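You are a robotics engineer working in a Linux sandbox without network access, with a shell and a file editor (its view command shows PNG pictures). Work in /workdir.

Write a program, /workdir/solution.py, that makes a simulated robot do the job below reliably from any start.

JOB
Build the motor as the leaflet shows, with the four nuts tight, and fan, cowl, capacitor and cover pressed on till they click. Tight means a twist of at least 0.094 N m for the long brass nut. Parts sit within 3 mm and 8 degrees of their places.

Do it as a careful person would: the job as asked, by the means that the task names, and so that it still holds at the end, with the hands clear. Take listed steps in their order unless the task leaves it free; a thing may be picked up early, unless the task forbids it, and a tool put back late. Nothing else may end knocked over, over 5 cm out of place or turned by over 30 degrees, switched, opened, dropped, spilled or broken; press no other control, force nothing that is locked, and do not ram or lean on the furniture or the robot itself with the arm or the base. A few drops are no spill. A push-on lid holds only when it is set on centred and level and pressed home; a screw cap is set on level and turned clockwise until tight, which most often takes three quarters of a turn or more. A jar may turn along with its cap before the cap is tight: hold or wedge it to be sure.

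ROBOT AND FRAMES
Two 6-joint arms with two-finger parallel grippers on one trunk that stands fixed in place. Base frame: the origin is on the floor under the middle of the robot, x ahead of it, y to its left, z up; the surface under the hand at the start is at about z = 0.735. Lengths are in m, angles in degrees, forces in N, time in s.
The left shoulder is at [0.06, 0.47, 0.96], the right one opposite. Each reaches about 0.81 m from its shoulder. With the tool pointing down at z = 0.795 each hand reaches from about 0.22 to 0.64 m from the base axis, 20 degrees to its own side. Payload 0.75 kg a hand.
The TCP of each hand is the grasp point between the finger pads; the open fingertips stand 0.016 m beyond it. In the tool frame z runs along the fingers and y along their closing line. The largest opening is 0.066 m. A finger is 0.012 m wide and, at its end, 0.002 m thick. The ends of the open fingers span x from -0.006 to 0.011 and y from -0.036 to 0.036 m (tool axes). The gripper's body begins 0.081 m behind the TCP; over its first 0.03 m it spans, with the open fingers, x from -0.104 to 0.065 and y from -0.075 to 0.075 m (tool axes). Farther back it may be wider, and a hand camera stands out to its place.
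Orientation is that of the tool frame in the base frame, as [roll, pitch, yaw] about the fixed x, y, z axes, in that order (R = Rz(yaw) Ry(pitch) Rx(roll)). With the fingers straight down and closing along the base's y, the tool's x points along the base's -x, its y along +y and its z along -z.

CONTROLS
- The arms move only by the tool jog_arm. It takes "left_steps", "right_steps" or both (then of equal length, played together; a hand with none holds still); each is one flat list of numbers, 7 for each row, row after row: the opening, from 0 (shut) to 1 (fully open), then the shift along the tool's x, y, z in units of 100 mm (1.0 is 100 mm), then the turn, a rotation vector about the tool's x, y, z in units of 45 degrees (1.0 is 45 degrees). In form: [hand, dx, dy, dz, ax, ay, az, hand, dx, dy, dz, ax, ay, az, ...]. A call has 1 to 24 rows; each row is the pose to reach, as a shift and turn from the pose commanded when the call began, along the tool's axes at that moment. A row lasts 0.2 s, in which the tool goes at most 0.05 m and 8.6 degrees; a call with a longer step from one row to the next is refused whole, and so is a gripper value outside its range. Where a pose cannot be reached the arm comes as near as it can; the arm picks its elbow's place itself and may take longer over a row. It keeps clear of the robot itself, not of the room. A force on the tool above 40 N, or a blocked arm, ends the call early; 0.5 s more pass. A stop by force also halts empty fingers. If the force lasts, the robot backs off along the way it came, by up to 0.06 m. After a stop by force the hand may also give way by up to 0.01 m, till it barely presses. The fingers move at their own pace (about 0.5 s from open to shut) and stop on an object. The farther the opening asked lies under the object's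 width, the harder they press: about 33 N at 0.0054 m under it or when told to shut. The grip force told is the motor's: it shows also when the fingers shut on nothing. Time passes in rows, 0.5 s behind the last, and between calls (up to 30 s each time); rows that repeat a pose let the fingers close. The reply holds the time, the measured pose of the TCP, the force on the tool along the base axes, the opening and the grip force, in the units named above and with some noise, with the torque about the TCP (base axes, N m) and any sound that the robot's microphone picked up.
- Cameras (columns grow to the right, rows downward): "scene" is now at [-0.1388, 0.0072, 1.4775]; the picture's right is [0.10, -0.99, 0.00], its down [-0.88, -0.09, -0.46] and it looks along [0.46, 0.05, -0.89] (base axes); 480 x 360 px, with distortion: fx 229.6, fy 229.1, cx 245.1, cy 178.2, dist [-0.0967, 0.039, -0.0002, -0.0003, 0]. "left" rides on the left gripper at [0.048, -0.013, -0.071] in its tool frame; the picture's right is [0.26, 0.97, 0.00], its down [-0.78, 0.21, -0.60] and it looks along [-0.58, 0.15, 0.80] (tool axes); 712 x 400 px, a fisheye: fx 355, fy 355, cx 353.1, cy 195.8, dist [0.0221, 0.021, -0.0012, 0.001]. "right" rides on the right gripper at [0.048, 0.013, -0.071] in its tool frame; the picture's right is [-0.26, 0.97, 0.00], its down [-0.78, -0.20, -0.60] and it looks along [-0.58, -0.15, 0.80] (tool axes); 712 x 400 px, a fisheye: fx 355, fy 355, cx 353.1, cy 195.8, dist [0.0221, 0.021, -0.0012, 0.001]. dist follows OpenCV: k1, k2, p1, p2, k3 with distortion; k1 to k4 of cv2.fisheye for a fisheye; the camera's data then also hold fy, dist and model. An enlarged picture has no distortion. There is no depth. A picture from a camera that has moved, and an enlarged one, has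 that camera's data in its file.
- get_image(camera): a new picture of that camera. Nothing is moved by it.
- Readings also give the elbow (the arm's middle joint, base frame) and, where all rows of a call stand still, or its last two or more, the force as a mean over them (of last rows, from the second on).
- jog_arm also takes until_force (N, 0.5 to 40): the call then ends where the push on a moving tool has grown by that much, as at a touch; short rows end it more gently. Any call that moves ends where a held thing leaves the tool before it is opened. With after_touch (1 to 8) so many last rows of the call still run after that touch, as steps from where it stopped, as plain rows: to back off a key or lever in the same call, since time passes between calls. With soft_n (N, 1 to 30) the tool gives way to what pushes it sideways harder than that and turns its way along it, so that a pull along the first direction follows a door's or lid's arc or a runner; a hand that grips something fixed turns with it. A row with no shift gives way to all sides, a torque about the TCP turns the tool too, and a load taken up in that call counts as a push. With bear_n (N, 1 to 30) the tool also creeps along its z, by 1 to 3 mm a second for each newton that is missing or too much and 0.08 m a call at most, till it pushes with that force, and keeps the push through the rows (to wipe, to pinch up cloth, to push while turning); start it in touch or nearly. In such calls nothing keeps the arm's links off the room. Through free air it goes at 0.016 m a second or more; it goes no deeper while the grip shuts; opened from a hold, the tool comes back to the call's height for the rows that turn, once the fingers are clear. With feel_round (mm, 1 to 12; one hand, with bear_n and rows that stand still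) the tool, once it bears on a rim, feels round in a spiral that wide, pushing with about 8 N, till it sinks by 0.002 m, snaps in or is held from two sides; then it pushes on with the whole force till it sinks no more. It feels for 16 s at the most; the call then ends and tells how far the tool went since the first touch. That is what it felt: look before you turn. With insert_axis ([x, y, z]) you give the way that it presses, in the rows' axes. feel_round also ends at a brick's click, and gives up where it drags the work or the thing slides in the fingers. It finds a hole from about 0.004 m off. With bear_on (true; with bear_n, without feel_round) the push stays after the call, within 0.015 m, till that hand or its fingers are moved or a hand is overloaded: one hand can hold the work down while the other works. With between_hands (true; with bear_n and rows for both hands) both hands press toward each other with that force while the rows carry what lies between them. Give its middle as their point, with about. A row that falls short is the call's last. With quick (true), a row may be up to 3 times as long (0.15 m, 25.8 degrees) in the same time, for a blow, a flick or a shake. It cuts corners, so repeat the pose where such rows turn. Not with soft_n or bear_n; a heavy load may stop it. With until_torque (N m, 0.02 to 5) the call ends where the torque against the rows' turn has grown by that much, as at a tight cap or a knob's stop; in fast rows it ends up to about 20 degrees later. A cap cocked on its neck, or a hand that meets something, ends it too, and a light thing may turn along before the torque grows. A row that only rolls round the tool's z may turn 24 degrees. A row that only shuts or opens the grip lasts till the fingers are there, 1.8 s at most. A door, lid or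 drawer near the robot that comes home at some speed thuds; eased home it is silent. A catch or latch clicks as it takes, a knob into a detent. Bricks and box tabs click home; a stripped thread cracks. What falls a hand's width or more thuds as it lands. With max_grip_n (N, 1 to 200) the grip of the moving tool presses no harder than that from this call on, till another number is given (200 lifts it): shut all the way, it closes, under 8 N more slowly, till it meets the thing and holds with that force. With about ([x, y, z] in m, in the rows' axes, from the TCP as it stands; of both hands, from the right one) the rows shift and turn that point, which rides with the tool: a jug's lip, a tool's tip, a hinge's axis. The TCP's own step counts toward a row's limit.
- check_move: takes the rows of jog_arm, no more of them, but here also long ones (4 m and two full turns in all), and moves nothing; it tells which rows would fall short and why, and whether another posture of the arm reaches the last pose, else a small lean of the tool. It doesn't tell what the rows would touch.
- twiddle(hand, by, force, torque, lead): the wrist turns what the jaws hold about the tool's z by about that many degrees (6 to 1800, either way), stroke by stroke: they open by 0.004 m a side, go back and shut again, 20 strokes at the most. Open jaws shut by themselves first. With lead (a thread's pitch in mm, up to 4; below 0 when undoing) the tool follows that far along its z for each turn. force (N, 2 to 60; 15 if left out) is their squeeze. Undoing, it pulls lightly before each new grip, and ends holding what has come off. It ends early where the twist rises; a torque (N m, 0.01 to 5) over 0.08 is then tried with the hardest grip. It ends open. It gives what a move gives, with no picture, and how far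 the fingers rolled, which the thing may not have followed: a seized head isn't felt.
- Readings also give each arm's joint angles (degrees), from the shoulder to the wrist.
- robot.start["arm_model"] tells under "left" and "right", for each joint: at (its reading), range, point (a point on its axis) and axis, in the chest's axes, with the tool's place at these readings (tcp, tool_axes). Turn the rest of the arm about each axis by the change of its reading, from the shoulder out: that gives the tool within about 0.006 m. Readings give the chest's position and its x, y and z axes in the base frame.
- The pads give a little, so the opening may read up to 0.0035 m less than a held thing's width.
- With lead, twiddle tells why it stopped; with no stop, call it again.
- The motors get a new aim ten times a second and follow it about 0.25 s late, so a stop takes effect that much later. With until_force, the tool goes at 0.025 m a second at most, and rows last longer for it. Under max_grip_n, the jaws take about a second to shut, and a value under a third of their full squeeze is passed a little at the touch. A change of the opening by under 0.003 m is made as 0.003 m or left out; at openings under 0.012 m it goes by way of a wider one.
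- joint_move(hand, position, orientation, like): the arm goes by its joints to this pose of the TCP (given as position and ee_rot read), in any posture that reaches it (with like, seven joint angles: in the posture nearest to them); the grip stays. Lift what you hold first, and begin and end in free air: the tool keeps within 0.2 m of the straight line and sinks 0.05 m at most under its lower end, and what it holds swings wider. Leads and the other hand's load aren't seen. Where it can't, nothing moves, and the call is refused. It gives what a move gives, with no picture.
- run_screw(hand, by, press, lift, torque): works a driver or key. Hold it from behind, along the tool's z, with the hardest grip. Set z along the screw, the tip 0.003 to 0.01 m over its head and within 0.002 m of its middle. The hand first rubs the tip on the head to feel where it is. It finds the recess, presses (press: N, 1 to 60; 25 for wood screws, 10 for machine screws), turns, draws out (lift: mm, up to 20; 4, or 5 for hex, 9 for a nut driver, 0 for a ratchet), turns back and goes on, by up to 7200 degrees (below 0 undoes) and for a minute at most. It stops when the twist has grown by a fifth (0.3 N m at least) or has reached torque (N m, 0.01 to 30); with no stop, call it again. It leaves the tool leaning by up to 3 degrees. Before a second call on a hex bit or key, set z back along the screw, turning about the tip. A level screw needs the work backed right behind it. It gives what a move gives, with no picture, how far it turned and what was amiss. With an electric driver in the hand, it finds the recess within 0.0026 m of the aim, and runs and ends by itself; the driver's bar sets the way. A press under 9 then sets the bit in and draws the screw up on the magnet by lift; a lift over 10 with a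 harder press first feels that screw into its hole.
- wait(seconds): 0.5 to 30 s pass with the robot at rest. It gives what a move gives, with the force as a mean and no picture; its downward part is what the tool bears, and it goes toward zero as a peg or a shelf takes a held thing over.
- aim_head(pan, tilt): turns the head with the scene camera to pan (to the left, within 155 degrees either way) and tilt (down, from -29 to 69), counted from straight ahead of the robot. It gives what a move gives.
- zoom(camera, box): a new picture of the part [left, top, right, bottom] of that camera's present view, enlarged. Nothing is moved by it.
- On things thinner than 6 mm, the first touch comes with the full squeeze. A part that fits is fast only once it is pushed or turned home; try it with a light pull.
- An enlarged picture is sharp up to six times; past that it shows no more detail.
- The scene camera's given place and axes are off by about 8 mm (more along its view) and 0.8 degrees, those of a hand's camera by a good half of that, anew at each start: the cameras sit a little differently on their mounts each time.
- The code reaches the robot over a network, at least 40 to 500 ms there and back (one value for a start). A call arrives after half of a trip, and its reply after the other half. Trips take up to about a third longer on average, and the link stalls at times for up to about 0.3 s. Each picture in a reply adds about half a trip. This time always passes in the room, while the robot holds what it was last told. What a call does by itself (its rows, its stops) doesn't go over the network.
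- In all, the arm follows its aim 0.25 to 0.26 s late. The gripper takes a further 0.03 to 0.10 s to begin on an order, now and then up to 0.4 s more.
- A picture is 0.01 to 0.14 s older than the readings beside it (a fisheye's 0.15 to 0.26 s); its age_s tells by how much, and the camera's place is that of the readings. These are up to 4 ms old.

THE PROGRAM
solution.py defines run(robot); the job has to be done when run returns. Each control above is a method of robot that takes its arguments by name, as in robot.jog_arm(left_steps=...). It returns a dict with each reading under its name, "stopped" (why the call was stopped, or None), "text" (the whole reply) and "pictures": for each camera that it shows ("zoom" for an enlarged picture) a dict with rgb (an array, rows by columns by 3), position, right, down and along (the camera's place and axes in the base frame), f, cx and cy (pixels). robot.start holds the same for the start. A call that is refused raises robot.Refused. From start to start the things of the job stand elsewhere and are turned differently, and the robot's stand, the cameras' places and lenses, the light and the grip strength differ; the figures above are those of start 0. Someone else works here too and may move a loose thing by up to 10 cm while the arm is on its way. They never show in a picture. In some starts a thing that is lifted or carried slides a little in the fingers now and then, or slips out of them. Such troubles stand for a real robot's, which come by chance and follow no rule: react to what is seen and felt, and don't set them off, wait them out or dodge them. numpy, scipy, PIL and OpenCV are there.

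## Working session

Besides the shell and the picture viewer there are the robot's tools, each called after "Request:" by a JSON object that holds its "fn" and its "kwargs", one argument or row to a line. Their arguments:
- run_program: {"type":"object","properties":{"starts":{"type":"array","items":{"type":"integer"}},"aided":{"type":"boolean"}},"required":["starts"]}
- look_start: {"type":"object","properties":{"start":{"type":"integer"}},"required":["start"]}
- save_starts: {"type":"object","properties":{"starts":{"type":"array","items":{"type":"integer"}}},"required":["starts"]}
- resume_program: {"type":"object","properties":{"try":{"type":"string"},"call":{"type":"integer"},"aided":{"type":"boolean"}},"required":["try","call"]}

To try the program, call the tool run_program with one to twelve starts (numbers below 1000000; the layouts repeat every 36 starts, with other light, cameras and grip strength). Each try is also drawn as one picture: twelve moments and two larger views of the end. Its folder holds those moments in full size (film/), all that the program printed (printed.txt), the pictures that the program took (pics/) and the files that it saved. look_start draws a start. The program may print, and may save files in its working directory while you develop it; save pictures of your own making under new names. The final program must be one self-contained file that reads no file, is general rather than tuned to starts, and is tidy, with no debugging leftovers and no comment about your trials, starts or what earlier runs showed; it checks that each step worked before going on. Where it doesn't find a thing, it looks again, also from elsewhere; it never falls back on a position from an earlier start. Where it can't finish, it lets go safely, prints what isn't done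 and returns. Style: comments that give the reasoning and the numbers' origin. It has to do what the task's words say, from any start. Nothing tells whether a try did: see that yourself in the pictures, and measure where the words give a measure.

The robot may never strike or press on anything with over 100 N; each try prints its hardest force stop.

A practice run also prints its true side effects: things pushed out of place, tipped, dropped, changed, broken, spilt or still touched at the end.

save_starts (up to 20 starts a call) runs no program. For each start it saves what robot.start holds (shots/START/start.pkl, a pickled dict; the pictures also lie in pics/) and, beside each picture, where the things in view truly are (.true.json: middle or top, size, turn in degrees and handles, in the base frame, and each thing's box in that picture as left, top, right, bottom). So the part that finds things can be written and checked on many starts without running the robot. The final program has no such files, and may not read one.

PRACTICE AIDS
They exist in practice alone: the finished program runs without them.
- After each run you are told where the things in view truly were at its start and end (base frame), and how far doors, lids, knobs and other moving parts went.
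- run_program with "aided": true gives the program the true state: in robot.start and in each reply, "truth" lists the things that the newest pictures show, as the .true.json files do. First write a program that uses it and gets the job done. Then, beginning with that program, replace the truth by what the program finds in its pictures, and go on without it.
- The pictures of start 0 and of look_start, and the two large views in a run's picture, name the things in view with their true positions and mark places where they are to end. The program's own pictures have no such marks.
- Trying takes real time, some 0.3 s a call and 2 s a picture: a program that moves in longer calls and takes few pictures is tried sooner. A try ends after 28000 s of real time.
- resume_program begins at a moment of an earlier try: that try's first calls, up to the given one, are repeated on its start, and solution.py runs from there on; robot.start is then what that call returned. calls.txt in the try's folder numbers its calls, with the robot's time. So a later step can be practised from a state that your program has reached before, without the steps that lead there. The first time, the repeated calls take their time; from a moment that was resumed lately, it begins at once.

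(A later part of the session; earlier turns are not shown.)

```bash
cd /workdir && cat dev.py showv.py brief.sh ed.py exp11.py devlog.py
```

```text
import glob,pickle,json,sys,time
from mont import mont
for f in sorted(glob.glob('/workdir/src/m[0-9]_*.py')): exec(compile(open(f).read(),f,'exec'))
np.set_printoptions(precision=2,suppress=True,linewidth=200)
from scipy.optimize import least_squares
def load(d): return pickle.load(open(glob.glob(f'/workdir/runs/{d}/log.pkl')[0],'rb'))
def jr(side,rep):
    m=1 if side=='right' else -1
    return np.radians(np.array(rep[side+'_joint angles'])[[0,1,3,4,5,6]]*[m,1,1,m,1,m])
def tr(side,rep): return pose(rep[side+'_position'],Rotation.from_euler('xyz',rep[side+'_ee_rot'],degrees=True).as_matrix())
def paint(view,items,s=1,gamma=1.0):
    im=cv2.resize(view.rgb[:,:,::-1],None,fx=s,fy=s,interpolation=cv2.INTER_CUBIC)
    if gamma!=1: im=(255*(im/255.)**gamma).astype(np.uint8)
    cols=[(0,255,0),(0,0,255),(255,255,0),(255,0,255),(0,255,255)]
    for k,(shape,T) in enumerate(items):
        for u,v in view.outline(shape,T)[1]: cv2.circle(im,(int(round(((u+.5)*s-.5)*16)),int(round(((v+.5)*s-.5)*16))),14,cols[k%5],-1,cv2.LINE_AA,4)
    return im
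def d6(d): return f"{d[:3]*1000} {np.degrees(d[3:])}"
def bundle(items,make,D,reaches,spread,fixed=(),verbose=True):
    """items: list of dict(view,T,key,arg); poses shared by key; make(D,arg)->Shape. Joint fit of dims and poses."""
    keys=[k for k in D if k not in fixed]; D=dict(D); pk=sorted(set(i['key'] for i in items),key=str); T0={i['key']:i['T'] for i in items}; T=dict(T0)
    for reach in reaches:
        A=[];B=[];W=[];S=[]
        for it in items:
            v=it['view']; X=T[it['key']]; sh=make(D,it.get('arg')); eye=apply(inverse(X),v.camera[:3,3])
            P0,tg=sh.outline(eye); P=apply(X,P0); uv=v.project(P); ok=~sh.hides(P0,eye,0.1*MM)&v.contains(uv)&~v.blocked(P)
            if ok.sum()<6: continue
            P=P[ok]; uv=uv[ok]; al=unit(v.project(P+1e-4*tg[ok]@X[:3,:3].T)-uv); n=np.c_[al[:,1],-al[:,0]]
            sc=v.pixels_per_metre(P.mean(0)); off,st=v.edges_near(uv,n,max(2,reach*sc))
            pull=np.column_stack([((v.project(P+d)-uv)*n).sum(1)/1e-4 for d in 1e-4*np.eye(3)])/sc
            J=np.zeros((len(P),len(keys)+6*len(pk))); j=len(keys)+6*pk.index(it['key']); J[:,j:j+6]=np.c_[pull,np.cross(P-X[:3,3],pull)]
            for j,k in enumerate(keys):
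                J[:,j]=((apply(X,make({**D,k:D[k]+0.01},it.get('arg')).outline(eye)[0])[ok]-P)*pull).sum(1)/0.01/MM
            A.append(J);B.append(off/sc);W.append(np.clip((st-.1)/.4,0,1)*it.get('w',1));S.append(np.full(len(P),max(reach/3,.6/sc)))
        A,B,W,S=map(np.concatenate,(A,B,W,S)); x=np.zeros(A.shape[1])
        K=np.r_[np.full(len(keys),1/(3*MM)**2),np.tile(1/np.square(spread),len(pk))]; x0=np.r_[np.zeros(len(keys)),np.concatenate([difference(T[k],T0[k]) for k in pk])]
        for _ in range(5):
            w=W/(1+((B-A@x)/S)**2)**2/(0.4*MM)**2; H=A.T*w@A+np.diag(K); x=np.linalg.solve(H,A.T@(w*B)-K*x0)
        for j,k in enumerate(keys): D[k]+=x[j]/MM
        for j,k in enumerate(pk): T[k]=nudged(T[k],x[len(keys)+6*j:][:6])
    sd=np.sqrt(np.diag(np.linalg.inv(H)))/MM
    if verbose: print('med res mm',np.median(np.abs(B-A@x)[W>.5])/MM,{k:f'{D[k]:.2f}~{sd[j]:.2f}' for j,k in enumerate(keys)})
    return D,T
class Pic(dict):
    def __missing__(s,k):
        if k=='rgb': return cv2.imread(s['file'])[:,:,::-1].copy()
        raise KeyError(k)
def load2(d):
    d=glob.glob(f'/workdir/runs/{d}')[-1]; log,notes=pickle.load(open(d+'/log.pkl','rb'))
    fs=[f for f in sorted(glob.glob(d+'/pics/*.png'),key=lambda f:int(f.split('/')[-1].split('_')[0]))]
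    n=sum(len(r.get('pictures') or {}) for m,k,r in log[1:]); fs=fs[len(fs)-n:]; i=0
    for m,k,r in log[1:]:
        for c in (r.get('pictures') or {}): r['pictures'][c]=Pic(r['pictures'][c],file=fs[i]); i+=1
    return log,notes
def noted_view(log,note):
    i,tag,k=note; v=View(list(log[i][2]['pictures'].values())[0],k['camera']); v.tool=k.get('tool')
    if 'width' in k: v.blockers=[(hand_solids(k['width']),k['tool'])]
    return v
def state(run,name):
    import base64,zlib,io
    log,notes=load(run); k=[n for n in notes if n[1]=='checkpoint' and n[2]['name']==name][-1]
    class U(pickle.Unpickler):
        def persistent_load(s,p): return None if p[0]=='robot' else globals()[p[1]] if p[0]=='g' else np.zeros(p[1],p[2]) if p[0]=='z' else pickle.loads(p[1])
    return U(io.BytesIO(zlib.decompress(base64.b64decode(k[2]['state'])))).load(),log,notes
def restored(run,k):
    """A Mechanic in the state that replay.py froze."""
    S=pickle.load(open(f'/workdir/tmp/{run}_states.pkl','rb'))[k]; log,notes=load2(run); KK={k.name:k for k in KIT}
    class Rb:
        start=log[0][2]
        def note(s,*a,**k): pass
    m=object.__new__(Mechanic); m.link=Link(Rb()); m.arms=[Arm(m.link,s) for s in ('left','right')]
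    m.link.readings=[r for _,_,r in log[:S['i']+1] if 'left_position' in r][-1]
    m.bench=Bench(S['stand']); m.bench.base[:]=S['base']
    for n,T,f in S['parts']: p=Part(KK[n],T); p.fitted=f; m.bench.parts.append(p)
    for a,s in zip(m.arms,S['arms']):
        a.geometry=Geometry(a.side,s['stand']); a.geometry._set(s['numbers']); a.eye,a.given_eye,a.aim,a.opening,a.held=s['eye'],s['given_eye'],s['aim'],s['opening'],s['held']
        if s['load'] is not None:
            a.load=m.bench.parts[s['load']]; g=object.__new__(Grasp); g.__dict__.update(s['grasp']); a.plan=Plan(0,a.load,None,a,g)
    m.eyes=[]; m.sought=[]; m.doubted=set(); m.looked_from={}
    return m,S,log,notes
"""[RAW=1|BASE=1] python3 showv.py RUN cols width i|i-j ...: views noted between calls with the fitted model"""
from dev import *
import os
KINDS={k.name:k for k in globals().values() if isinstance(k,Kind)}
def views_in(log,notes):
    pend=[]; out={}; used=set()
    pics=[i for i,l in enumerate(log) if l[2].get('pictures') and l[0] in('zoom','get_image')]
    vs=[n for n in notes if n[1] in('view','measure')]
    for j,n in enumerate(vs):
        if n[1]=='view':
            later=sum(1 for m in vs[j+1:j+3] if m[1]=='view' and m[0]==n[0]); i=[p for p in pics if p<=n[0]][-1-later]
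            n=(i,n[1],n[2]); pend.append(n); out[i]=(n,n[2]['camera'],n[2]['T'],None)
        else:
            for v,c in zip(pend[-len(n[2]['cameras']):],n[2]['cameras']): out[v[0]]=(v,c,n[2]['T'],n[2]['agree'])
    return out
if __name__=='__main__':
    log,notes=load2(sys.argv[1]); cols,w=int(sys.argv[2]),int(sys.argv[3]); ims=[];lab=[]; out=views_in(log,notes)
    if len(sys.argv)==4: print(' '.join(f"{i}:{v[0][2]['kind'][:3]}" for i,v in out.items())); sys.exit()
    for i in [i for a in sys.argv[4:] for i in out if int(a.split('-')[0])<=i<=int(a.split('-')[-1])]:
        n,c,T,ag=out[i]; v=noted_view(log,n); v.camera=c
        items=[] if os.environ.get('RAW') else [(KINDS[n[2]['kind']].shape,T),(BASE,np.eye(4)) if os.environ.get('BASE') else (fingers(n[2]['width']),n[2]['tool'])]
        ims.append(paint(v,items,gamma=.7)); lab.append(f"{i} {n[2]['kind'][:6]} {ag or 0:.2f}")
    mont(ims,'tmp/m.png',cols,w,lab)
#!/bin/bash
# brief.sh RUN from to : compact log of a step
awk "/===== $2/,/===== $3/" /workdir/runs/$1/out.txt | grep -v "align\|^  File\|track\|search\|survey\|^ *~\|^    self\.\|^    raise\|^    return\|^    for \|^    if " | sed -E 's/measure ([0-9.]+) .* at (\[[^]]*\]) tilt/m \1 \2/; s/ +/ /g; s/grip \[([^]]*)\].*width/G [\1] w/; s/short ([-0-9.]+) \[([^,]*),([^,]*), ([-0-9.]+)\]/s\1 F\2\3 \4/; s/np.float64//g; s/^ //; s/locate (\[[^]]*\]) (\[[^]]*\]).* at/L \1 \2 at/; s/([0-9]\.[0-9])[0-9]+([] ])/\1\2/g' | cut -c1-${4:-90} | tr '\n' '|' | sed -E 's/\|(carry|plan|touch|t=)/\n\1/g'
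def sub(f,a,b,n=1):
    t=open(f).read(); assert t.count(a)>=1,(f,a); open(f,'w').write(t.replace(a,b) if n==0 else t.replace(a,b,n))
def between(f,a,b,new):
    t=open(f).read(); i=t.index(a); j=t.index(b,i) if b else len(t); open(f,'w').write(t[:i]+new+t[j:])
M1,M2,M3,M4,M5,M6,M7,M8,M9=['/workdir/src/'+x for x in ('m1_geom.py','m2_vision.py','m3_shapes.py','m4_arm.py','m5_plan.py','m6_find.py','m7_setup.py','m8_handle.py','m9_job.py')]
M8='/workdir/src/m8_look.py'; MA='/workdir/src/m9_a_fit.py'; MB='/workdir/src/m9_b_job.py'
class Stop(BaseException): pass
def main(robot):
    cap=globals().get('CAP',2000); nuts=globals().get('NUTS','place'); tries=globals().get('TRIES',4)
    call=Link.call
    def capped(self,control,**k):
        if self.readings['time_s']>cap: raise Stop()
        return call(self,control,**k)
    Link.call=capped
    def persist(self, work):
        for attempt in range(tries):
            try:
                if attempt:
                    self.free_hands()
                    if not any(arm.load for arm in self.arms): self.survey()
                return work(attempt)
            except Trouble as trouble:
                say(f"  t={self.link.readings['time_s']:.0f} {trouble}"); last=trouble
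        raise last
    Fitter.persist=persist
    done=[]
    try:
        m=Mechanic(robot); steps=leaflet(m.bench.base); broken=False
        m.persist(lambda attempt: attempt or m.survey())
        for name,goals in steps:
            if broken and name not in ('cover','capacitor'): continue
            print('=====',name,'t=%.0f call %d'%(m.link.readings['time_s'],len(robot.log))); robot.note('step',name=name)
            try:
                if goals[0].kind is NUT and nuts=='full': m.fit_nuts(goals)
                else:
                    for goal in goals: m.persist(lambda attempt: m.put_in(goal,attempt))
                done.append('%s %.0f'%(name.split()[-1][:4],m.link.readings['time_s']))
            except Exception as e:
                say('FAILED',name,repr(e)); print(traceback.format_exc()); broken=broken or name in ('stator','rotor','top end shield')
                try: m.stand_down()
                except Exception as e: say('stand_down',repr(e)); print(traceback.format_exc())
            robot.save()
        m.stand_down()
    except Stop: say('time cap')
    finally: say(', '.join(done))
import pickle, time, traceback, os, base64, zlib
np.set_printoptions(precision=2, suppress=True, linewidth=200)
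def d6(d): return f"{d[:3]*1000} {np.degrees(d[3:])}"
class Log:
    def __init__(s, robot): s.r=robot; s.log=[('start',{},robot.start)]; s.start=robot.start; s.Refused=robot.Refused; s.notes=[]; s.truth={}
    def __getattr__(s, n):
        def f(**k):
            t0=time.time(); rep=getattr(s.r,n)(**k); keep=dict(rep); keep['real']=time.time()-t0
            if rep.get('pictures'): keep['pictures']={c:{a:b for a,b in p.items() if a!='rgb'} for c,p in rep['pictures'].items()}
            s.log.append((n,k,keep)); return rep
        return f
    def note(s, tag, **k): s.notes.append((len(s.log)-1,tag,k))
    def save(s): pickle.dump((s.log,s.notes),open('log.pkl','wb'))
def _globals_by_id(): return {id(v):k for k,v in globals().items() if isinstance(v,(Kind,Shape,Goal,type)) or callable(v)}
def freeze(obj):
    import io; names=_globals_by_id()
    class P(pickle.Pickler):
        def persistent_id(s,o):
            if isinstance(o,Log): return ('robot',)
            if isinstance(o,(Kind,Shape)) and id(o) in names: return ('g',names[id(o)])
            if isinstance(o,type) and o.__module__==Kind.__module__: return ('g',o.__name__)
            if isinstance(o,np.ndarray) and o.ndim==3 and o.size>50000: return ('z',o.shape,str(o.dtype))
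            if isinstance(o,dict) and 'truth' in o: return ('d',pickle.dumps({k:v for k,v in o.items() if k not in('truth','pictures')}))
        def reducer_override(s,o):
            if type(o).__module__==Kind.__module__ and not isinstance(o,type): return (object.__new__,(type(o),),o.__dict__)
            return NotImplemented
    b=io.BytesIO(); P(b,2).dump(obj); return base64.b64encode(zlib.compress(b.getvalue())).decode()
def thaw(text,robot):
    import io
    class U(pickle.Unpickler):
        def persistent_load(s,p): return robot if p[0]=='robot' else globals()[p[1]] if p[0]=='g' else np.zeros(p[1],p[2]) if p[0]=='z' else pickle.loads(p[1])
    return U(io.BytesIO(zlib.decompress(base64.b64decode(text)))).load()
def checkpoint(robot,name,obj):
    robot.wait(seconds=0.5); robot.note('checkpoint',name=name,state=freeze(obj)); robot.save()
def run(robot):
    t0=time.time(); c0=time.process_time(); robot=Log(robot)
    try: main(robot)
    except Exception: print(traceback.format_exc()); say(traceback.format_exc()[-300:])
    robot.save(); say('calls',len(robot.log),'real %.0f cpu %.0f'%(time.time()-t0,time.process_time()-c0))
import builtins
_out=open('out.txt','w')
def print(*a,**k): builtins.print(*a,file=_out,flush=True)
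def say(*a): print(*a); builtins.print(*a)

def describe(pl):
    T=pl.tool(0)
    return (f"{pl.part.kind.name} {pl.arm.side} lean {pl.grasp.lean/DEG:.0f} head {np.degrees(np.arctan2(-T[0,1],T[1,1])):.0f} cost {pl.cost:.1f}"+(f" drag {pl.drag/MM}" if pl.drag is not None and pl.drag.any() else '')
            +' above'*pl.from_above+(f" -> spot {pl.goal.at/MM} lying {pl.goal.lying} tilt {tilt_of(pl.R)/DEG:.0f}" if isinstance(pl.goal,Spot) else '')+(' ahead %.1f'%(pl.grasp.style[2]/MM) if pl.grasp.style[2] else ''))
```

```bash
cd /workdir && for s in 32 74; do echo "#### $s"; ./brief.sh 022_start$s fan cowl 110 | cut -c1-2600 | head -14; done
```

```text
#### 32
===== fan t=2397 call 1371
plan t=2397 fan right lean 10 head 44 cost 0.2|L [(0.6), (0.53), (0.49)] [ 0.2 -0.2 -0.0] at [-150.9 -85.1 -0.1] tilt 0.2
plan t=2407 fan right lean 10 head 44 cost 0.2|G [-1.2 -0.4 -0.5] w 48.0 force 17.6|m 0.6 [-150.1 -85.1 30.0] 1.6
carry fan right lean 10 head 43 cost 0.4|m 0.5 [ 1.7 5.3 173.9] 0.1|m 0.5 [ 1.7 5.3 173.9] 0.0|m 0.6 [ -0.3 0.4 144.3] 1.3|sink [ 1.1 1.9 140.5] s2.2 F2.0 1.8 7.2|sink [ 1.5 1.9 139.4] s1.9 F3.8 2.1 9.6|sink [ 1.4 1.8 139.3] s3.8 F-1.6 -2.1 7.1|m 0.1 [ 0.1 0.0 133.1] 0.1
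t=2498 the fan has not stayed in its place
t=2561 no fan is to be seen
t=2652 no fan is to be seen
t=2741 no fan is to be seen
t=2820 no fan is to be seen
t=2895 no fan is to be seen|FAILED fan Trouble('no fan is to be seen')|Traceback (most recent call last):|<run_path>.Trouble: no fan is to be seen||===== cowl t=2900 call 1596|
#### 74
===== fan t=2384 call 1298
plan t=2384 fan right lean 40 head 51 cost 2.3|L [(0.54), (0.47), (0.29), (0.34)] [-0.6 0.6 -0.1] at [ 97.8 -135.5 -0.2 ] tilt 0.2
plan t=2394 fan right lean 40 head 51 cost 2.4|G [-0.6 0.7 -1.1] w 47.6 force 18.7|m 0.4 [ 98.2 -131.8 26.5] 0.5|m 0.6 [ 98.8 -130.8 25.8] 0.3
carry fan right lean 40 head 53 cost 0.0|m 0.6 [ -0.4 3.4 174.8] 0.1|m 0.6 [ 1.0 0.4 146.7] 0.1|m 0.6 [ 0.4 0.3 146.3] 0.0|sink [ 0.2 1.0 140.8] s0.6 F0.1 0.1 1.9|sink [ 1.2 1.8 140.9] s3.4 F-1.4 0.1 8.7|m 0.3 [ 0.3 0.4 138.9] 4.5
t=2474 the fan has not stayed in its place
plan t=2474 fan left lean 40 head -69 cost 4.3|L [(0.03), (0.36), (0.1), (0.29)] [-12.4 -7.1 -0.3] at [138.0 4.9 -0.3] tilt 47.2
t=2486 the fan is not where it was
t=2571 no fan is to be seen
t=2660 no fan is to be seen
t=2755 no fan is to be seen
t=2846 no fan is to be seen|FAILED fan Trouble('no fan is to be seen')|Traceback (most recent call last):|<run_path>.Trouble: no fan is to be seen||===== cowl t=2854 call 1506|
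```

```bash
cd /workdir && grep -n "FAN" src/*.py | head -20; sed -n '/def fan/,/return/p' src/m3_shapes.py; sed -n '/^class Kind/,/^class Part/p' src/m3_shapes.py; sed -n 330,620p src/m5_plan.py
```

```text
src/m3_shapes.py:140:FAN = Kind("fan", fan_shape(), GREY, 25, 14, 5, [(None, 50, 0)], fold=9, flat=True, squeeze=20)
src/m3_shapes.py:147:KIT = {STATOR: 1, COWL: 1, COVER: 1, SHIELD: 1, FAN: 1, ROTOR: 1, CAPACITOR: 1, NUT: 4, BEARING: 2, SLINGER: 1, SPRING: 1, WASHER: 4}
src/m9_a_fit.py:246:                   for spin in (turns(kind, 2.5 * MM) if kind in (NUT, FAN) else [0])]
src/m9_b_job.py:123:        ("fan", [Goal(site, FAN, (0, 0), 172, 143.5, 138, 133.2, caught=142, tamps=[0], clicks=True)]),
def fan_shape():
    shape = Shape().ring(25, 1.5, count=60).ring(9, 13.1, count=30).ring(8.05, 14.1, count=30).tube(0, 25, 0, 1.5).tube(0, 9, 0, 13.1)
    for R in (rot_z(blade * 40 * DEG) for blade in range(9)):
        for side in (0.9, -0.9):
            shape.line(R @ [10, side, 12.4], R @ [24.8, side, 12.4], 5)
        shape.line(R @ [24.8, 0, 2], R @ [24.8, 0, 12.4], 3).prism(np.array(rectangle(7.9, 0.9, 0, (16.9, 0))) @ R.T, 0, 12.4)
    return shape
class Kind:
    """A kind of part, its frame at the middle of its foot.

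    `fold`: its symmetry about z (0 if round). `grip`: the height of the fingertips when they hold it; if it is
    `flat`, that of their lower corners. `holds`: the ways to take it, each as the hand's heading (degrees, None
    for any), the width between the pads and how far ahead of the axis they touch. `squeeze`: the grip force.
    `weight`: in N, where it matters. `lies`: it can rest on its side.
    """

    def __init__(self, name, shape, colour, radius, height, grip, holds, fold=0, flat=False, squeeze=200, weight=0.0, lies=False):
        self.name, self.shape, self.colour, self.holds, self.fold = name, shape, colour, holds, fold
        self.flat, self.squeeze, self.weight, self.lies = flat, squeeze, weight, lies
        self.radius, self.height, self.grip = radius * MM, height * MM, grip * MM
        self.middle, self.size = np.array([0, 0, self.height / 2]), np.hypot(self.radius, self.height / 2)
        round_ = np.arange(0, 360, 22.5) * DEG
        self.hull = np.vstack([shape.edges[shape.edges[:, 6] == 0, :3], shape.outline((0, 0, 1))[0]]
                              + [np.c_[x + r * np.cos(round_), y + r * np.sin(round_), np.full(16, z)]
                                 for x, y, _, r, low, high in shape.tubes for z in (low, high)])


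SPRING = Kind("wave spring", spring_shape(), GOLD, 13, 2, -1.5, [(None, 25.4, 0)], fold=3, flat=True, squeeze=12)
BEARING = Kind("bearing", Shape().ring(12.75, 8, count=50).ring(11.05, 8, count=50).ring(7.07, 8).ring(5.85, 8, count=30)
               .ring(5.15, 7.25, count=30).ring(12.9, 0.6, count=50).wall(12.9, 1, 7.5, count=5).tube(5.15, 12.9, 0.6, 7.9),
               GREY, 13, 8, 4.8, [(None, 25.8, 0)], flat=True)
STATOR = Kind("stator", Shape().ring(30, 72, count=70).ring(28, 72).ring(27, 71, count=60).ring(30, 0, count=70).ring(17.2, 56)
              .wall(30, 0, 72, count=24).tube(27, 30, 0, 71).tube(17.2, 27, 14, 56),
              TEAL, 30, 72, 62, [(None, 60, 0)], weight=4.3, lies=True)
ROTOR = Kind("rotor", rotor_shape(), GREY, 15.5, 127, 112, [(None, 10, 0)], weight=2.2, lies=True)
SHIELD = Kind("top end shield", shield_shape(), GREY, 47.6, 24, 18.5, [(None, 53.2, 0)], fold=4, flat=True)
WASHER = Kind("washer", Shape().ring(7.35, 2).ring(3.55, 2, count=30).ring(7.5, 0.2).tube(3.55, 7.4, 0.2, 2),
              GREY, 7.5, 2, -3, [(None, 15, 0)], flat=True, squeeze=12)
NUT = Kind("nut", nut_shape(), BRASS, 7.5, 18, 11.5, [(0, 12.9, 0)], fold=6, lies=True)
SLINGER = Kind("slinger ring", Shape().ring(10, 5, count=50).ring(5.9, 5, count=30).ring(5.05, 4.3, count=30).ring(10, 0.1, count=50)
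               .wall(10, 0, 5, count=3).tube(5.05, 10, 0.1, 5), ORANGE, 10, 5, 1.5, [(None, 20, 0)], flat=True, squeeze=12)
FAN = Kind("fan", fan_shape(), GREY, 25, 14, 5, [(None, 50, 0)], fold=9, flat=True, squeeze=20)
COWL = Kind("cowl", cowl_shape(), TEAL, 30, 33, 24, [(None, 60, 0)], squeeze=20, lies=True)
CAPACITOR = Kind("capacitor", Shape().ring(10.95, 52.3).ring(12.5, 50.9).ring(12.5, 40).ring(12.5, 30.1).ring(12.5, 1.5)
                 .wall(12.5, 2, 50, count=20).tube(0, 12.5, 1.5, 50.9),
                 BLUE_BAND, 12.5, 52.3, 40, [(None, 25, 0)], squeeze=20, lies=True)
COVER = Kind("cover", Shape().rounded_block(24.9, 18.9, 6.4, 16.4, 1.2, count=14).loop(rectangle(21.3, 15.3, 0.3), 8)
             .prism(rectangle(21.3, 15.3, 0), 0.3, 6.4), BLACK, 31, 16.4, 9.5, [(0, 37.8, 0), (90, 49.8, 0)], fold=2, flat=True, squeeze=20)
KIT = {STATOR: 1, COWL: 1, COVER: 1, SHIELD: 1, FAN: 1, ROTOR: 1, CAPACITOR: 1, NUT: 4, BEARING: 2, SLINGER: 1, SPRING: 1, WASHER: 4}


class Part:
        self.cost, self.part, self.goal, self.arm, self.grasp, self.R = cost, part, goal, arm, grasp, R
        self.from_above, self.drag = from_above, drag
        self.turned, self.trim = 0, 0.0  # at a nut: how many rows of a stroke are done, and the height added to the command

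    def __bool__(self):
        return bool(self.cost < np.inf)

    @property
    def pick(self):
        """The tool's pose as it takes the part."""
        return self.part.pose @ self.grasp.twist @ self.grasp.tool

    def tool(self, z, turn=0.0):
        """The tool's pose with the part at the height z, turned clockwise by `turn`."""
        return self.goal.pose(z, rot_z(-turn) @ self.R) @ self.grasp.tool


def cheapest(plans):
    return min(plans, key=lambda plan: plan.cost, default=Plan(np.inf))


def plan_placing(bench, arm, part, grasp, goal, heights=None, sweep=0.0):
    """The best way to have a part at a goal, given how it is held: at these heights, and turned by up to `sweep`."""
    options, heights = [], heights or [goal.release]
    for cost, R in goal.attitudes(grasp):
        there = [goal.pose(z, rot_z(-turn) @ R) @ grasp.tool for turn in sorted({0, sweep / 2, sweep}) for z in heights]
        above = goal.pose(goal.clear, R) @ grasp.tool
        cost += 2 * strain(arm, there + [above])
        if cost < np.inf:
            options.append((cost + 3 * (not can_lift(arm, arm.geometry.joints(above), part.kind.weight, 0.05)), R, there))
    best = Plan(np.inf)
    for cost, R, there in sorted(options, key=lambda option: option[0]):
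        if cost >= best.cost:
            break
        cost += place_crowding(bench, part, grasp, there, goal.clear - heights[0])
        if cost < best.cost:
            best = cheapest([best, Plan(cost + goal.prospect(R), part, goal, arm, grasp, R)])
    return best


def plan_touch(bench, arms, goal, grasp_at, heights, sweep=0.0):
    """The best way to get at the part that has been left at a goal; `grasp_at` gives the grasp for a lean."""
    best = Plan(np.inf)
    for lean, arm in itertools.product(np.arange(0, 61, 5) * DEG, arms):
        cost = (lean / (30 * DEG)) ** 2
        if cost < best.cost:
            plan = plan_placing(bench, arm, goal.part, grasp_at(lean), goal, heights, sweep)
            plan.cost += cost
            best = cheapest([best, plan])
    return best


def plan_move(bench, arms, part, start, goal, makeshift=False):
    """The best way to take a part from the pose `start` to a goal in one go."""
    options, placings, best = [], {}, Plan(np.inf)
    for grasp in grasps(part.kind, start, makeshift, goal.lying):
        T = start @ grasp.twist @ grasp.tool
        options += [(grasp.cost + strain(arm, [T]), arm, grasp, T) for arm in arms]
    for least, arm, grasp, T in sorted(options, key=lambda option: option[0]):
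        # Grasps that differ only by a turn which the goal allows are set down alike.
        key = (arm, grasp.style, round(grasp.heading / DEG, 1) % (360 / goal.fold) if goal.fold else 0)
        if least + (placings[key].cost if key in placings else 0) >= best.cost:
            continue
        cost, from_above = approach(bench, arm, part, T, grasp)
        if cost + grasp.cost >= best.cost:
            continue
        if key not in placings:
            placings[key] = plan_placing(bench, arm, part, grasp, goal)
        placing = placings[key]
        # A hold by a chord, or on a much tilted part, is good for a short way only.
        cost += grasp.cost + placing.cost + 8 * (not isinstance(goal, Spot) and grasp.shaky)
        drag = way_out(bench, arm, part, T, grasp) if cost < best.cost else None
        if drag is not None:
            R = placing.R @ rot_z(placing.grasp.heading - grasp.heading)
            best = cheapest([best, Plan(cost + np.linalg.norm(drag) / (60 * MM), part, goal, arm, grasp, R, from_above, drag)])
    return best


def room_on_tray(bench, part, lying):
    """A grid of places on the tray, and the gap that would stay round a part at each."""
    grid = np.array([(x, y, 15) for x in range(-140, 121, 20) for y in range(-380, 381, 20)]) * MM
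    room = np.min([shape.distance(apply(inverse(T), grid * [1, 1, level]), 0.2)
                   for shape, T in bench.solids([part]) + bench.fixed[1:3] for level in (0.1, 1)], axis=0)
    room = np.minimum(room, np.minimum(grid[:, :2] - np.array(TRAY[0]) * MM, np.array(TRAY[1]) * MM - grid[:, :2]).min(1) + 10 * MM)
    return grid, room - (part.kind.size if lying else part.kind.radius)


def free_spots(bench, part, arms, lying):
    """Places on the tray with room for a part and a leaning hand: the best near each arm, and the best for both."""
    grid, room = room_on_tray(bench, part, lying)
    # A hand that points down is at ease about 0.42 m from its shoulder, and at its end 0.2 m farther.
    beyond = [np.linalg.norm((grid - arm.geometry.shoulder)[:, :2], axis=1) - 0.42 for arm in arms]
    unease = [(far / 0.1) ** 2 + 30 * (far > 0.2) for far in beyond]
    tight = np.where(room > 12 * MM, (np.maximum(0, 70 * MM - room) / (20 * MM)) ** 2, np.inf)
    picks = {np.argmin(tight + cost) for cost in unease + [np.max(unease, axis=0)]}
    return [grid[k, :2] for k in picks if tight[k] < np.inf]


def plan_putting_down(bench, arm, grasp):
    """The nearest free place where an arm can set its load down just as it hangs."""
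    part = arm.load
    grid, room = room_on_tray(bench, part, lies(part.pose))
    for at in grid[np.argsort(np.linalg.norm(grid - part.middle, axis=1) + 20 * np.maximum(0, 20 * MM - room))]:
        R = rot_z(azimuth(arm, at) - azimuth(arm, part.middle)) @ part.pose[:3, :3]
        plan = Plan(0, part, Spot(part.kind, at[:2], lies(part.pose), None), arm, grasp, R)
        if strain(arm, [plan.tool(0), plan.tool(25 * MM)]) < np.inf and place_crowding(bench, part, grasp, [plan.tool(0)], 25 * MM) < np.inf:
            return plan
    raise Trouble(f"there is no place to set the {part.kind.name} down")


def plan_via_spot(bench, arms, part, goal, plan_to):
    """The best of the plans that `plan_to` gives for free spots, counting what then remains to reach the goal."""
    def onward(T):
        return 3 + (plan_move(bench, arms, part, T, goal).cost if goal else 0)

    def standing(at):
        return Spot(part.kind, at, False, onward)

    def lying(at):
        def outlook(T):
            cost = onward(T)
            return cost if cost < np.inf or not stands else 3 + plan_move(bench, arms, part, T, standing(at)).cost
        return Spot(part.kind, at, True, outlook)

    stands = part.kind is not ROTOR  # the rotor cannot stand on its tip
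    best = cheapest(plan_to(standing(at)) for at in free_spots(bench, part, arms, False) if stands)
    for at in free_spots(bench, part, arms, True) if part.kind.lies else ():
        best = best or plan_to(lying(at))
    return best


def plan_part(bench, arms, part, goal, good_enough):
    """The first move that brings a part to a goal: straight there if that is easy, else by way of a free spot."""
    best = Plan(np.inf)
    for makeshift in (False, True):
        def plan_to(target):
            return plan_move(bench, arms, part, part.pose, target, makeshift)

        if goal and best.cost > good_enough:
            best = cheapest([best, plan_to(goal)])
        if best.cost > good_enough:
            staged = plan_via_spot(bench, arms, part, goal, plan_to)
            best = staged if staged.cost < best.cost - 1 else best
        good_enough = 18
    return best


def plan_job(bench, arms, parts, goal, good_enough):
    """The first move toward getting one of the parts to a goal, be it to clear a neighbour out of the way."""
    best = cheapest(plan_move(bench, arms, part, part.pose, goal) for part in parts)
    for part in parts:
        if best.cost > good_enough:
            best = cheapest([best, plan_part(bench, arms, part, goal, good_enough)])
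    for part, other in itertools.product(parts, bench.loose()):
        if not best and other is not part and np.linalg.norm(other.middle - part.middle) < 0.15:
            bench.parts.remove(other)
            helps = plan_part(bench, arms, part, goal, 30)
            bench.parts.append(other)
            if helps:
                best = plan_part(bench, arms, other, None, 12)
    return best


# ---------------------------------------------------------------- ways through the air

def drawn_in(arm, T):
    """Joint angles for T, or for the nearest pose toward the shoulder to which the arm can lift its load."""
    toward = rot_z(azimuth(arm, T[:3, 3])) @ [1, 0, 0]
    for back in np.arange(0, 200, 10) * MM:
        q = arm.geometry.joints(shifted(T, -back * toward))
        if can_lift(arm, q, arm.load.kind.weight if arm.load else 0) and q[2] > LIMITS[0, 2]:
            return q
    return None


OPEN_HAND = hand_points(Arm.JAWS)[::12]


def arm_balls(arm, q=None):
    """An arm's hand and forearm as balls: a middle and a radius each."""
    q = arm.q if q is None else q
    tool = arm.geometry.tool(q)
    forearm = apply(tool, [0, 0, -WRIST_TO_TCP]) - np.linspace(0, FOREARM, 12)[:, None] * (rot_z(q[0]) @ rot_y(q[1] + q[2]) @ UP)
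    return np.vstack([np.c_[apply(tool, OPEN_HAND), np.zeros(len(OPEN_HAND))], np.c_[forearm, np.full(12, 30 * MM)]])


def apart(A, B):
    return (cdist(A[:, :3], B[:, :3]) - A[:, 3:] - B[:, 3]).min()


def passes(arm, start, end, balls):
    """Does an arm keep well clear of these balls as it swings from one set of joint angles to another?"""
    return all(apart(arm_balls(arm, q), balls) > 45 * MM for q in np.linspace(start, end, 13)[1:])


def route(bench, arm, goal, points, other):
    """Joint angles to swing through, so that `points` (tool frame) get to `goal` well clear of the bench and the `other` arm."""
    start, tool, balls = arm.q, arm.geometry.tool, arm_balls(other)

    def room_at(q):
        return min(bench.room(apply(tool(q), points), [arm.load]), apart(arm_balls(arm, q), balls) - 20 * MM)

    ends, ends_room = [apply(tool(q), points) for q in (start, goal)], [room_at(start), room_at(goal)]

    def spare(a, b):
        moved = np.linalg.norm(apply(tool(a), points) - apply(tool(b), points), axis=1).max()
        least = np.inf
        for q in np.linspace(a, b, 3 + int(moved / (12 * MM)))[1:-1]:
            P = apply(tool(q), points)
            # In a fast swing the hand strays by 15 mm; near the ends it is slow, and may be as near as the ends are.
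            needed = min(15 * MM, *(room - 1 * MM + 0.15 * np.linalg.norm(P - end, axis=1).max() for room, end in zip(ends_room, ends)))
            least = min(least, room_at(q) - needed)
            if least < -10 * MM:
                break
        return least

    def raised(q, by):
        return drawn_in(arm, shifted(tool(q), by * UP))

    def swung_up(q, by):  # a stretched arm rises only by its shoulder
        reach = np.linalg.norm((tool(q)[:3, 3] - arm.geometry.shoulder)[:2])
        return q - [0, by / reach, 0, 0, 0, 0] if can_lift(arm, q, arm.load.kind.weight if arm.load else 0, 0.05) else None

    def ways():
        lows, heights = [P[:, 2].min() for P in ends], np.array([60, 110, 160, 200, 260, 320]) * MM
        yield []
        for height, rises in itertools.product(heights, itertools.product((raised, swung_up), repeat=2)):
            yield [rise(q, height - low) for rise, q, low in zip(rises, (start, goal), lows) if height > low + 10 * MM]
        chance = np.random.default_rng(0)
        for height in np.tile(heights[3:], 14):  # out of a tight corner by some step aside, and then up
            steps = [arm.geometry.joints(shifted(tool(q), chance.uniform([-0.06, -0.06, 0], [0.03, 0.06, 0.06]))) for q in (start, goal)]
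            steps = [step if within_limits(step) else q for step, q in zip(steps, (start, goal))]
            yield [steps[0], *(swung_up(q, max(0, height - low)) for q, low in zip(steps, lows)), steps[1]]

    best = (-np.inf, None)
    for vias in ways():
        path, room = [start] + [q for q in vias if q is not None] + [goal], np.inf
        for a, b in zip(path, path[1:]):
            room = min(room, spare(a, b)) if room > best[0] else room
        if room >= 0:
            return path[1:]
        best = max(best, (room, path[1:]), key=lambda option: option[0])
    if best[0] < -6 * MM:
        raise Trouble(f"no clear way for the {arm.side} hand")
    return best[1]


# ---------------------------------------------------------------- places to look from

def hidden_share(bench, part, eye, blockers=()):
    """How much of a part's outline other things hide from an eye."""
    local = apply(inverse(part.pose), eye)
    P = part.kind.shape.outline(local)[0]
    P = apply(part.pose, P[~part.kind.shape.hides(P, local, 0.1 * MM)])
    return np.any([shape.hides(apply(inverse(T), P), apply(inverse(T), eye), -0.5 * MM)
                   for shape, T in [*bench.solids([part]), *blockers]], axis=0).mean()


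def viewpoint(bench, arm, part, blockers=(), keep_off=None, beside=None):
    """Joint angles from which the hand camera sees a part well, or None.

    `keep_off`: balls to stay away from, also on the way from rest. `beside`: another eye, from whose line of sight this one is to differ.
    """
    middle, options, hand = part.middle, [], hand_points(arm.JAWS)[::2]
    toward = azimuth(arm, middle)
    for turn, steep, far in itertools.product(np.arange(-75, 76, 15) * DEG, np.arange(20, 71, 10) * DEG, (0.15, 0.19, 0.24, 0.31)):
        sight = rot_z(toward + turn) @ [np.sin(steep), 0, -np.cos(steep)]
        eye = middle - sight * (far + part.kind.size)
        postures = []
        for off_axis in np.array([18, 30, 42]) * DEG:  # the camera sees between the fingers from 5 to 60 degrees
            R = tool_axes(toward + turn, steep - off_axis)
            T = pose(eye - R @ arm.eye[:3, 3], R)
            postures.append((strain(arm, [T]), off_axis, T))
        cost, _, T = min(postures, key=lambda posture: posture[:2])
        if cost < np.inf:
            cost = 0.4 * cost + 8 * far + np.abs(arm.geometry.joints(T) - arm.q).max() / 4
            if not part.kind.height:  # a patch of the bench shows best from above
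                cost += (steep / (35 * DEG)) ** 2
            if beside is not None:
                cost += 4 * (sight @ unit(middle - beside)) ** 2
            options.append((cost, T, eye))
    best = (np.inf, None)
    for cost, T, eye in sorted(options, key=lambda option: option[0]):
        if cost >= best[0]:
            break
        cost += 6 * hidden_share(bench, part, eye, blockers)
        if cost < best[0] and bench.room(apply(T, hand)) > 20 * MM:
            q = arm.geometry.joints(T)
            if keep_off is None or apart(arm_balls(arm, q), keep_off) > 55 * MM and passes(arm, rest_joints(arm.side), q, keep_off):
                best = (cost, q)
    return best[1]
```

```bash
cd /workdir && ./brief.sh 022_start35 capacitor zzzz 110 | cut -c1-3800 | head -14; sed -n '/def close_in/,/def look/p' src/m4_arm.py
```

```text
===== capacitor t=2597 call 1448
plan t=2597 capacitor left lean 50 head -105 cost 6.5|L [(0.85)] [-0.1 0.2 -0.3] at [ -88.9 -141.0 -0.3] tilt 0.2
plan t=2607 capacitor left lean 50 head -105 cost 6.5|G [-0.5 -0.0 -0.7] w 23.6 force 19.2|m 0.8 [ -95.6 -136.5 22.3] 1.2
carry capacitor left lean 50 head -105 cost 2.2|m 0.7 [-4.4 71.5 59.3] 0.0|m 0.8 [-0.7 71.3 30.7] 0.2|m 0.8 [ 0.3 72.4 30.3] 0.5|sink [ 3.8 71.0 28.6] s4.2 F0.6 0.0 1.2|sink [ 3.6 70.0 27.3] s9.0 F-1.5 3.1 5.3|m 0.7 [-6.3 73.6 49.6] 0.7|m 0.8 [-0.1 71.7 30.2] 0.5|sink [ 3.2 69.9 28.6] s4.3 F0.6 -0.2 -0.5|sink [ 3. 69.8 27.4] s9.2 F-6.4 6.8 7.6|m 0.7 [-4.0 73.5 53.7] 1.2|m 0.5 [ 1.4 71.2 30.3] 0.9|m 0.5 [ 1.4 71.2 30.3] 0.9|sink [ 4. 69.6 27.1] s2.8 F-0.8 1.5 1.8|sink [ 4.0 68.2 27.0] s8.7 F-4.7 4.3 5.9|m 0.7 [-2.7 71.1 54.4] 0.5|m 0.8 [-0.3 71.9 31.1] 0.7|sink [ 1.4 71.1 29.4] s4.2 F0.6 -0.5 0.4|sink [ 0.4 71.1 25.5] s6.4 F-5.8 5.7 6.3|sink [ 0.7 69.7 25.5] s6.0 F-8.6 7.2 10.7|m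 0.6 [-5.6 74.1 52. ] 2.5|m 0.7 [-0.0 72.5 31.1] 0.4|sink [ 1.5 72.5 27.4] s2.3 F-2.2 1.3 1.9|sink [ 0.4 71.3 24.9] s3.5 F-7.3 4.6 5.5|m 0.4 [-2.9 73.9 52.9] 1.2|m 0.4 [-3.0 73.9 52.9] 1.4|m 0.8 [ 0.3 71.6 31.2] 1.9|sink [ 1.6 71.1 26.9 ] s1.6 F-2.4 1.9 0.0|sink [ 1.6 70.0 26.7] s5.9 F-4.0 4.1 4.9|m 0.6 [-1.5 72.3 54.3] 2.0|m 0.8 [ 0.4 72.7 30.0] 0.4|sink [ 2.7 71.5 28.7] s4.7 F0.0 0.0 1.2|sink [ 1.8 70.6 26.7] s8.7 F-3.0 3.5 4.6|m 0.6 [-4.3 72.6 53.6] 0.7|m 0.7 [ 0.2 72.0 31.3] 0.6|sink [ 1.9 71.2 27.9] s2.5 F-1.5 0.7 1.0|sink [ 1.7 70.5 26.5] s7.2 F-7.6 5.3 5.9|m 0.7 [-3.1 72.2 53.3] 1.2
t=2788 the capacitor does not go in|m 0.7 [-4.0 72.1 53.6] 2.0
carry capacitor left lean 50 head -105 cost 2.7|m 0.5 [ 0.4 72.7 59.7] 1.0|m 0.5 [ 0.4 72.7 59.7] 1.0|m 0.6 [-0.1 72.4 30.6] 0.2|sink [ 1.7 71.1 27.1] s2.5 F-1.7 0.6 1.4|sink [ 1.7 70.1 27.2] s8.6 F-7.8 5.4 6.0|m 0.7 [-3.7 72.1 54.1] 1.0|m 0.6 [-0.4 72.3 31.2] 0.3|sink [ 0.8 72.8 27.8] s2.6 F-3.0 1.8 0.9|sink [-0.1 72.0 21.6] s2.4 F-5.4 5.0 3.2|sink [-0.3 70.8 21.5] s5.9 F-7.3 6.3 6.7|m 0.7 [ 0.3 71.8 13.9] 3.3
touch t=2827 capacitor left lean 20 head -45 cost 0.6|sink [-0.2 71.1 13.7] s0.7 F1.2 0.0 2.0|sink [ 1.6 69.5 12.9 ] s5.2 F-2.5 2.3 4.8|sink [ 2.9 66.8 11.9] s10.2 F-0.3 0.1 8.3|press 6 [ 1.0 -4.0 3.9] [4.1, -5.0, 8.6]|! jog_arm {'heard': 'snap'}|press 12 [-0.9 -2.4 -0.8] [4.4, -4.3, 10.5]|spri 156, bear 229, stat 303, roto 385, bear 449, shie 501, wash 736, nuts 2233, ring 2294, fan 2447, cowl 252|calls 1650 real 7951 cpu 259|
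    def close_in(self, T, point, way=UP, within=0.6 * MM, depth_counts=0.0):
        """Bring `point` (tool frame) to where it is with the tool at T, coming from the direction `way`.

        Small corrections from rest drown in the joints' friction. So the hand comes on a slight slant that keeps
        every big joint going one way, learns its offset on the first half, and starts over if it ends too far off.
        """
        target = apply(T, point)
        aside = np.cross(UP, unit((target - self.geometry.shoulder) * [1, 1, 0]))
        across = unit(np.cross(aside, way))
        slants = [way + 0.11 * (aside * (1 if (apply(self.tool, point) - target) @ aside > 0 else -1) + k * across) for k in (0, 1, -1)]
        end, starts = self.posture(T), [self.posture(shifted(T, 12 * MM * slant)) for slant in slants]
        slant = slants[np.argmax([min(2 * abs(q - end)[1], abs(q - end)[2], 0.9 * DEG) for q in starts])]
        self.offset = np.zeros(3)
        for attempt in range(4):
            self.glide(shifted(T, self.offset + 26 * MM * slant), 10 * MM)
            self.run_along(T, slant, (26, 22.5, 19.5, 17, 15, 14))
            first = apply(self.tool, point) - target - 14 * MM * slant
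            if attempt == 0:
                self.offset -= 0.6 * first
            self.run_along(T, slant, (14, 11, 8.5, 6, 4, 2.3, 1, 0))
            miss = apply(self.tool, point) - target
            self.link.robot.note("close_in", first=first, miss=miss, axes=np.array([aside, across, way]), slant=slant, q=self.q, side=self.side, attempt=attempt, offset=self.offset.copy())  # DEV
            if miss @ way > 7 * MM:
                self.glide(shifted(T, 26 * MM * slant), 10 * MM)
                raise Trouble(f"something is in the {self.side} hand's way")
            if np.linalg.norm(miss - (1 - depth_counts) * (miss @ way) * way) < within * (1 + attempt / 3):
                return
            self.offset -= 0.5 * miss

    def bear(self, point, force):
        """Command the joints so far past their angles that `point` (tool frame) presses down with `force` newtons."""
        q = self.q
        J, lever = jacobian(self.side, q), forward(self.side, q)[:3, :3] @ point
        torque = -force * (J[2] + np.cross(J[3:].T, lever)[:, 2])
        self.way = np.clip(torque / self.FIRMNESS / self.PLAY, -1, 1)
        aim = q - self.sag(q, 0) + torque / self.FIRMNESS + self.PLAY * self.way
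        self.drive(list(np.linspace(self.aim, aim, 4)[1:]) + [aim])

    def set_jaws(self, width, **options):
        self.drive([self.aim], [float(np.clip(width / self.JAWS, 0, 1))], **options)

    def look(self, at=None, size=0.05):
```

```bash
cd /workdir && sed -n 1,175p src/m4_arm.py
```

```text
# ---------------------------------------------------------------- the arms
# All poses from here on are in the bench frame: origin on the motor's axis at the tray's top, axes
# along the motor base's edges.

class Trouble(Exception):
    """A step did not go as planned."""


class Link:
    """The robot, with its latest readings."""

    def __init__(self, robot):
        self.robot, self.readings = robot, robot.start
        self.clicked = False  # a push fit has been heard to go home, and not to come apart since
        self.thudded = False  # something has been heard to land after a long fall

    def call(self, control, **arguments):
        try:
            reply = getattr(self.robot, control)(**arguments)
        except self.robot.Refused as refusal:
            raise Trouble(f"{control} was refused: {refusal}") from refusal
        if "left_position" in reply:
            self.readings = reply
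        heard = reply.get("heard", "")
        self.clicked = "pop" not in heard and (self.clicked or "snap" in heard or "click" in heard)
        self.thudded |= "thud" in heard
        odd = {k: v for k, v in reply.items() if k not in self.robot.start and k != "truth" and not any(w in k for w in ("allow a turn", "it has an f", "mean force", "taken", "stops so far"))}  # DEV
        if odd: print("   !", control, odd)  # DEV
        return reply

    def picture(self, camera, box=None):
        if box is None:
            return self.call("get_image", camera=camera)["pictures"][camera]
        return self.call("zoom", camera=camera, box=[int(round(x)) for x in box])["pictures"]["zoom"]


class Geometry:
    """Where a hand truly is for given joint readings.

    The readings are off by a constant for each joint; besides, the arm's foot and the fingers sit a
    little beside their nominal places. These 18 numbers are fitted to views of the motor base.
    """

    SPREAD = np.r_[[3 * DEG] * 6, [15 * MM] * 3, 0.6 * DEG, 0.6 * DEG, 2 * DEG, [1 * MM] * 3, [0.4 * DEG] * 3]

    def __init__(self, side, stand):
        self.side, self.stand, self.fixes = side, stand, []
        self._set(np.zeros(18))

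    def _set(self, numbers):
        self.numbers, shoulder = numbers, pose(SHOULDER[self.side])
        self.foot = self.stand @ nudged(shoulder, numbers[6:12]) @ inverse(shoulder)
        self.shoulder, self.tip = apply(self.foot, SHOULDER[self.side]), nudged(np.eye(4), numbers[12:])

    def tool(self, q):
        return self.foot @ forward(self.side, q + self.numbers[:6]) @ self.tip

    def joints(self, T):
        q = joints_for(self.side, inverse(self.foot) @ T @ inverse(self.tip))
        return None if q is None else q - self.numbers[:6]

    def add_fix(self, q, T):
        """Refit with one more observation: the tool was at T when the joints read q."""
        self.fixes.append((q, T))
        weight = np.ones(len(self.fixes))

        def misses(numbers):
            self._set(numbers)
            # A fix is good to about 0.2 mm and 0.06 degrees.
            return np.array([difference(self.tool(a), b) for a, b in self.fixes]) / np.repeat([0.2 * MM, 0.06 * DEG], 3)

        numbers = self.numbers
        for round_ in range(4):
            now = misses(numbers)
            if round_ > 1 and len(self.fixes) > 3:
                weight = 1 / (1 + (now ** 2).mean(1) / 4)
            J = np.stack([(misses(numbers + d) - now) / 1e-6 for d in 1e-6 * np.eye(18)], -1) * weight[:, None, None]
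            J, now = J.reshape(-1, 18), (now * weight[:, None]).ravel()
            numbers = numbers - np.linalg.solve(J.T @ J + np.diag(self.SPREAD ** -2), J.T @ now + numbers / self.SPREAD ** 2)
        self._set(numbers)


class Arm:
    """One arm, moved in terms of its joints, because that is where its friction acts."""

    # A joint stays put until its command is this far ahead (half the dead band, measured by reversing it).
    PLAY = np.array([0.30, 0.72, 0.42, 0.08, 0.09, 0.22]) * DEG
    STIFFNESS = np.array([43, 140, 170, 60, 70, 10])  # N m per radian
    FIRMNESS = np.array([43, 270, 230, 90, 100, 13])
    RANGE = np.array([[-174, -103, 14, -174, 0, -174], [174, 69.9, 177, 174, 125, 174]]) * DEG
    JAWS = 0.066

    def __init__(self, link, side):
        self.link, self.side, self.geometry = link, side, None
        self.aim, self.way, self.opening = self.q, np.zeros(6), 1.0
        self.in_step = False  # whether `aim` is exactly what the robot was last told
        self.offset = np.zeros(3)  # what the last fine approach had to add to its command
        self.lens = View(link.robot.start["pictures"][side])
        self.given_eye = inverse(self.read) @ self.lens.given
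        self.eye = self.given_eye  # the camera's true pose in the tool frame
        self.load, self.plan = None, None  # the part in the fingers, and what is to be done with it
        self.held, self.gripped = None, 0.0  # its pose in the tool frame, and the jaws' width on it

    def reading(self, name):
        return self.link.readings[f"{self.side}_{name}"]

    @property
    def read(self):
        return pose(self.reading("position"), Rotation.from_euler("xyz", self.reading("ee_rot"), degrees=True).as_matrix())

    @property
    def q(self):
        return joints_for(self.side, self.read, np.inf)

    @property
    def tool(self):
        return self.geometry.tool(self.q)

    @property
    def width(self):
        return self.reading("gripper_width")

    @property
    def borne(self):
        """The upward force on the tool."""
        return self.reading("contact_force")[2]

    def sag(self, q, weight=None):
        """The middle of each joint's dead band: how far gravity pulls it from its command (fitted to readings)."""
        weight = (self.load.kind.weight if self.load else 0) if weight is None else weight
        upper, fore = np.sin(q[1] + CRANK), np.sin(q[1] + q[2])
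        J, R = jacobian(self.side, q), forward(self.side, q)[:3, :3]
        hand, housing = (-np.cross(J[3:].T, R[:, k])[:, 2] for k in (2, 0))
        own = (np.array([0, 0.97 * upper + 0.52 * fore, 0.62 * fore, 0, 0, 0])
               + hand * [0, 0.07, 0.13, 0.31, 0.35, 0] + housing * [0, 0, 0, -0.12, 0, 0.53])
        return own * DEG - weight * J[2] / self.STIFFNESS

    def jump(self, q):
        """Go to joint angles by the robot's own move, after which the command is known exactly."""
        T = forward(self.side, q)
        self.link.call("joint_move", hand=self.side, position=T[:3, 3].tolist(), like=list(self.reading("joint angles")),
                       orientation=Rotation.from_matrix(T[:3, :3]).as_euler("xyz", degrees=True).tolist())
        self.aim, self.in_step = q, True

    def drive(self, aims, openings=None, **options):
        """Command the joints through `aims`, a row or more each."""
        path, jaws = [self.aim], [self.opening]
        for aim, opening in zip(np.clip(aims, *self.RANGE), openings or [self.opening] * len(aims)):
            step = difference(forward(self.side, aim), forward(self.side, path[-1]))
            parts = 1 + int(max(np.linalg.norm(step[:3]) / 0.046, np.linalg.norm(step[3:]) / (8.4 * DEG)))
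            path += list(np.linspace(path[-1], aim, parts + 1)[1:])
            jaws += [opening] * parts
        while len(path) > 1:
            back = inverse(forward(self.side, path[0]))
            steps = [difference(back @ forward(self.side, aim), np.eye(4)) for aim in path[1:25]]
            rows = [float(x) for opening, step in zip(jaws[1:], steps) for x in (opening, *step[:3] / 0.1, *step[3:] / (45 * DEG))]
            reply = self.link.call("jog_arm", **{self.side + "_steps": rows}, **options)
            stop = reply["stopped"]
            if not stop and "out of reach" in reply["text"]:
                self.in_step = False
                stop = "out of reach" if np.abs(self.q - path[len(steps)]).max() > 4 * DEG else None
            if stop:
                # The command is now the pose at the stop, from which the arm has sagged till friction held it.
                sag = self.sag(self.q)
                self.aim, self.way, self.in_step = self.q - sag + np.clip(sag, -self.PLAY, self.PLAY), np.zeros(6), False
                if "left the tool" not in stop:
                    raise Trouble(f"the {self.side} arm was stopped: {stop}")
                # This is also said of a part that only slid, or that settles after it was let go: the jaws will tell.
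                row = min([int(number) for number in re.findall(r"row (\d+)", stop)] + [len(steps)])
                return self.drive(path[row:], jaws[row:], **options)
            path, jaws = path[len(steps):], jaws[len(steps):]
            self.aim, self.opening = path[0], jaws[0]
            if self.load and self.width < 0.6 * self.gripped - 0.4 * MM:
                self.lose_load()
```

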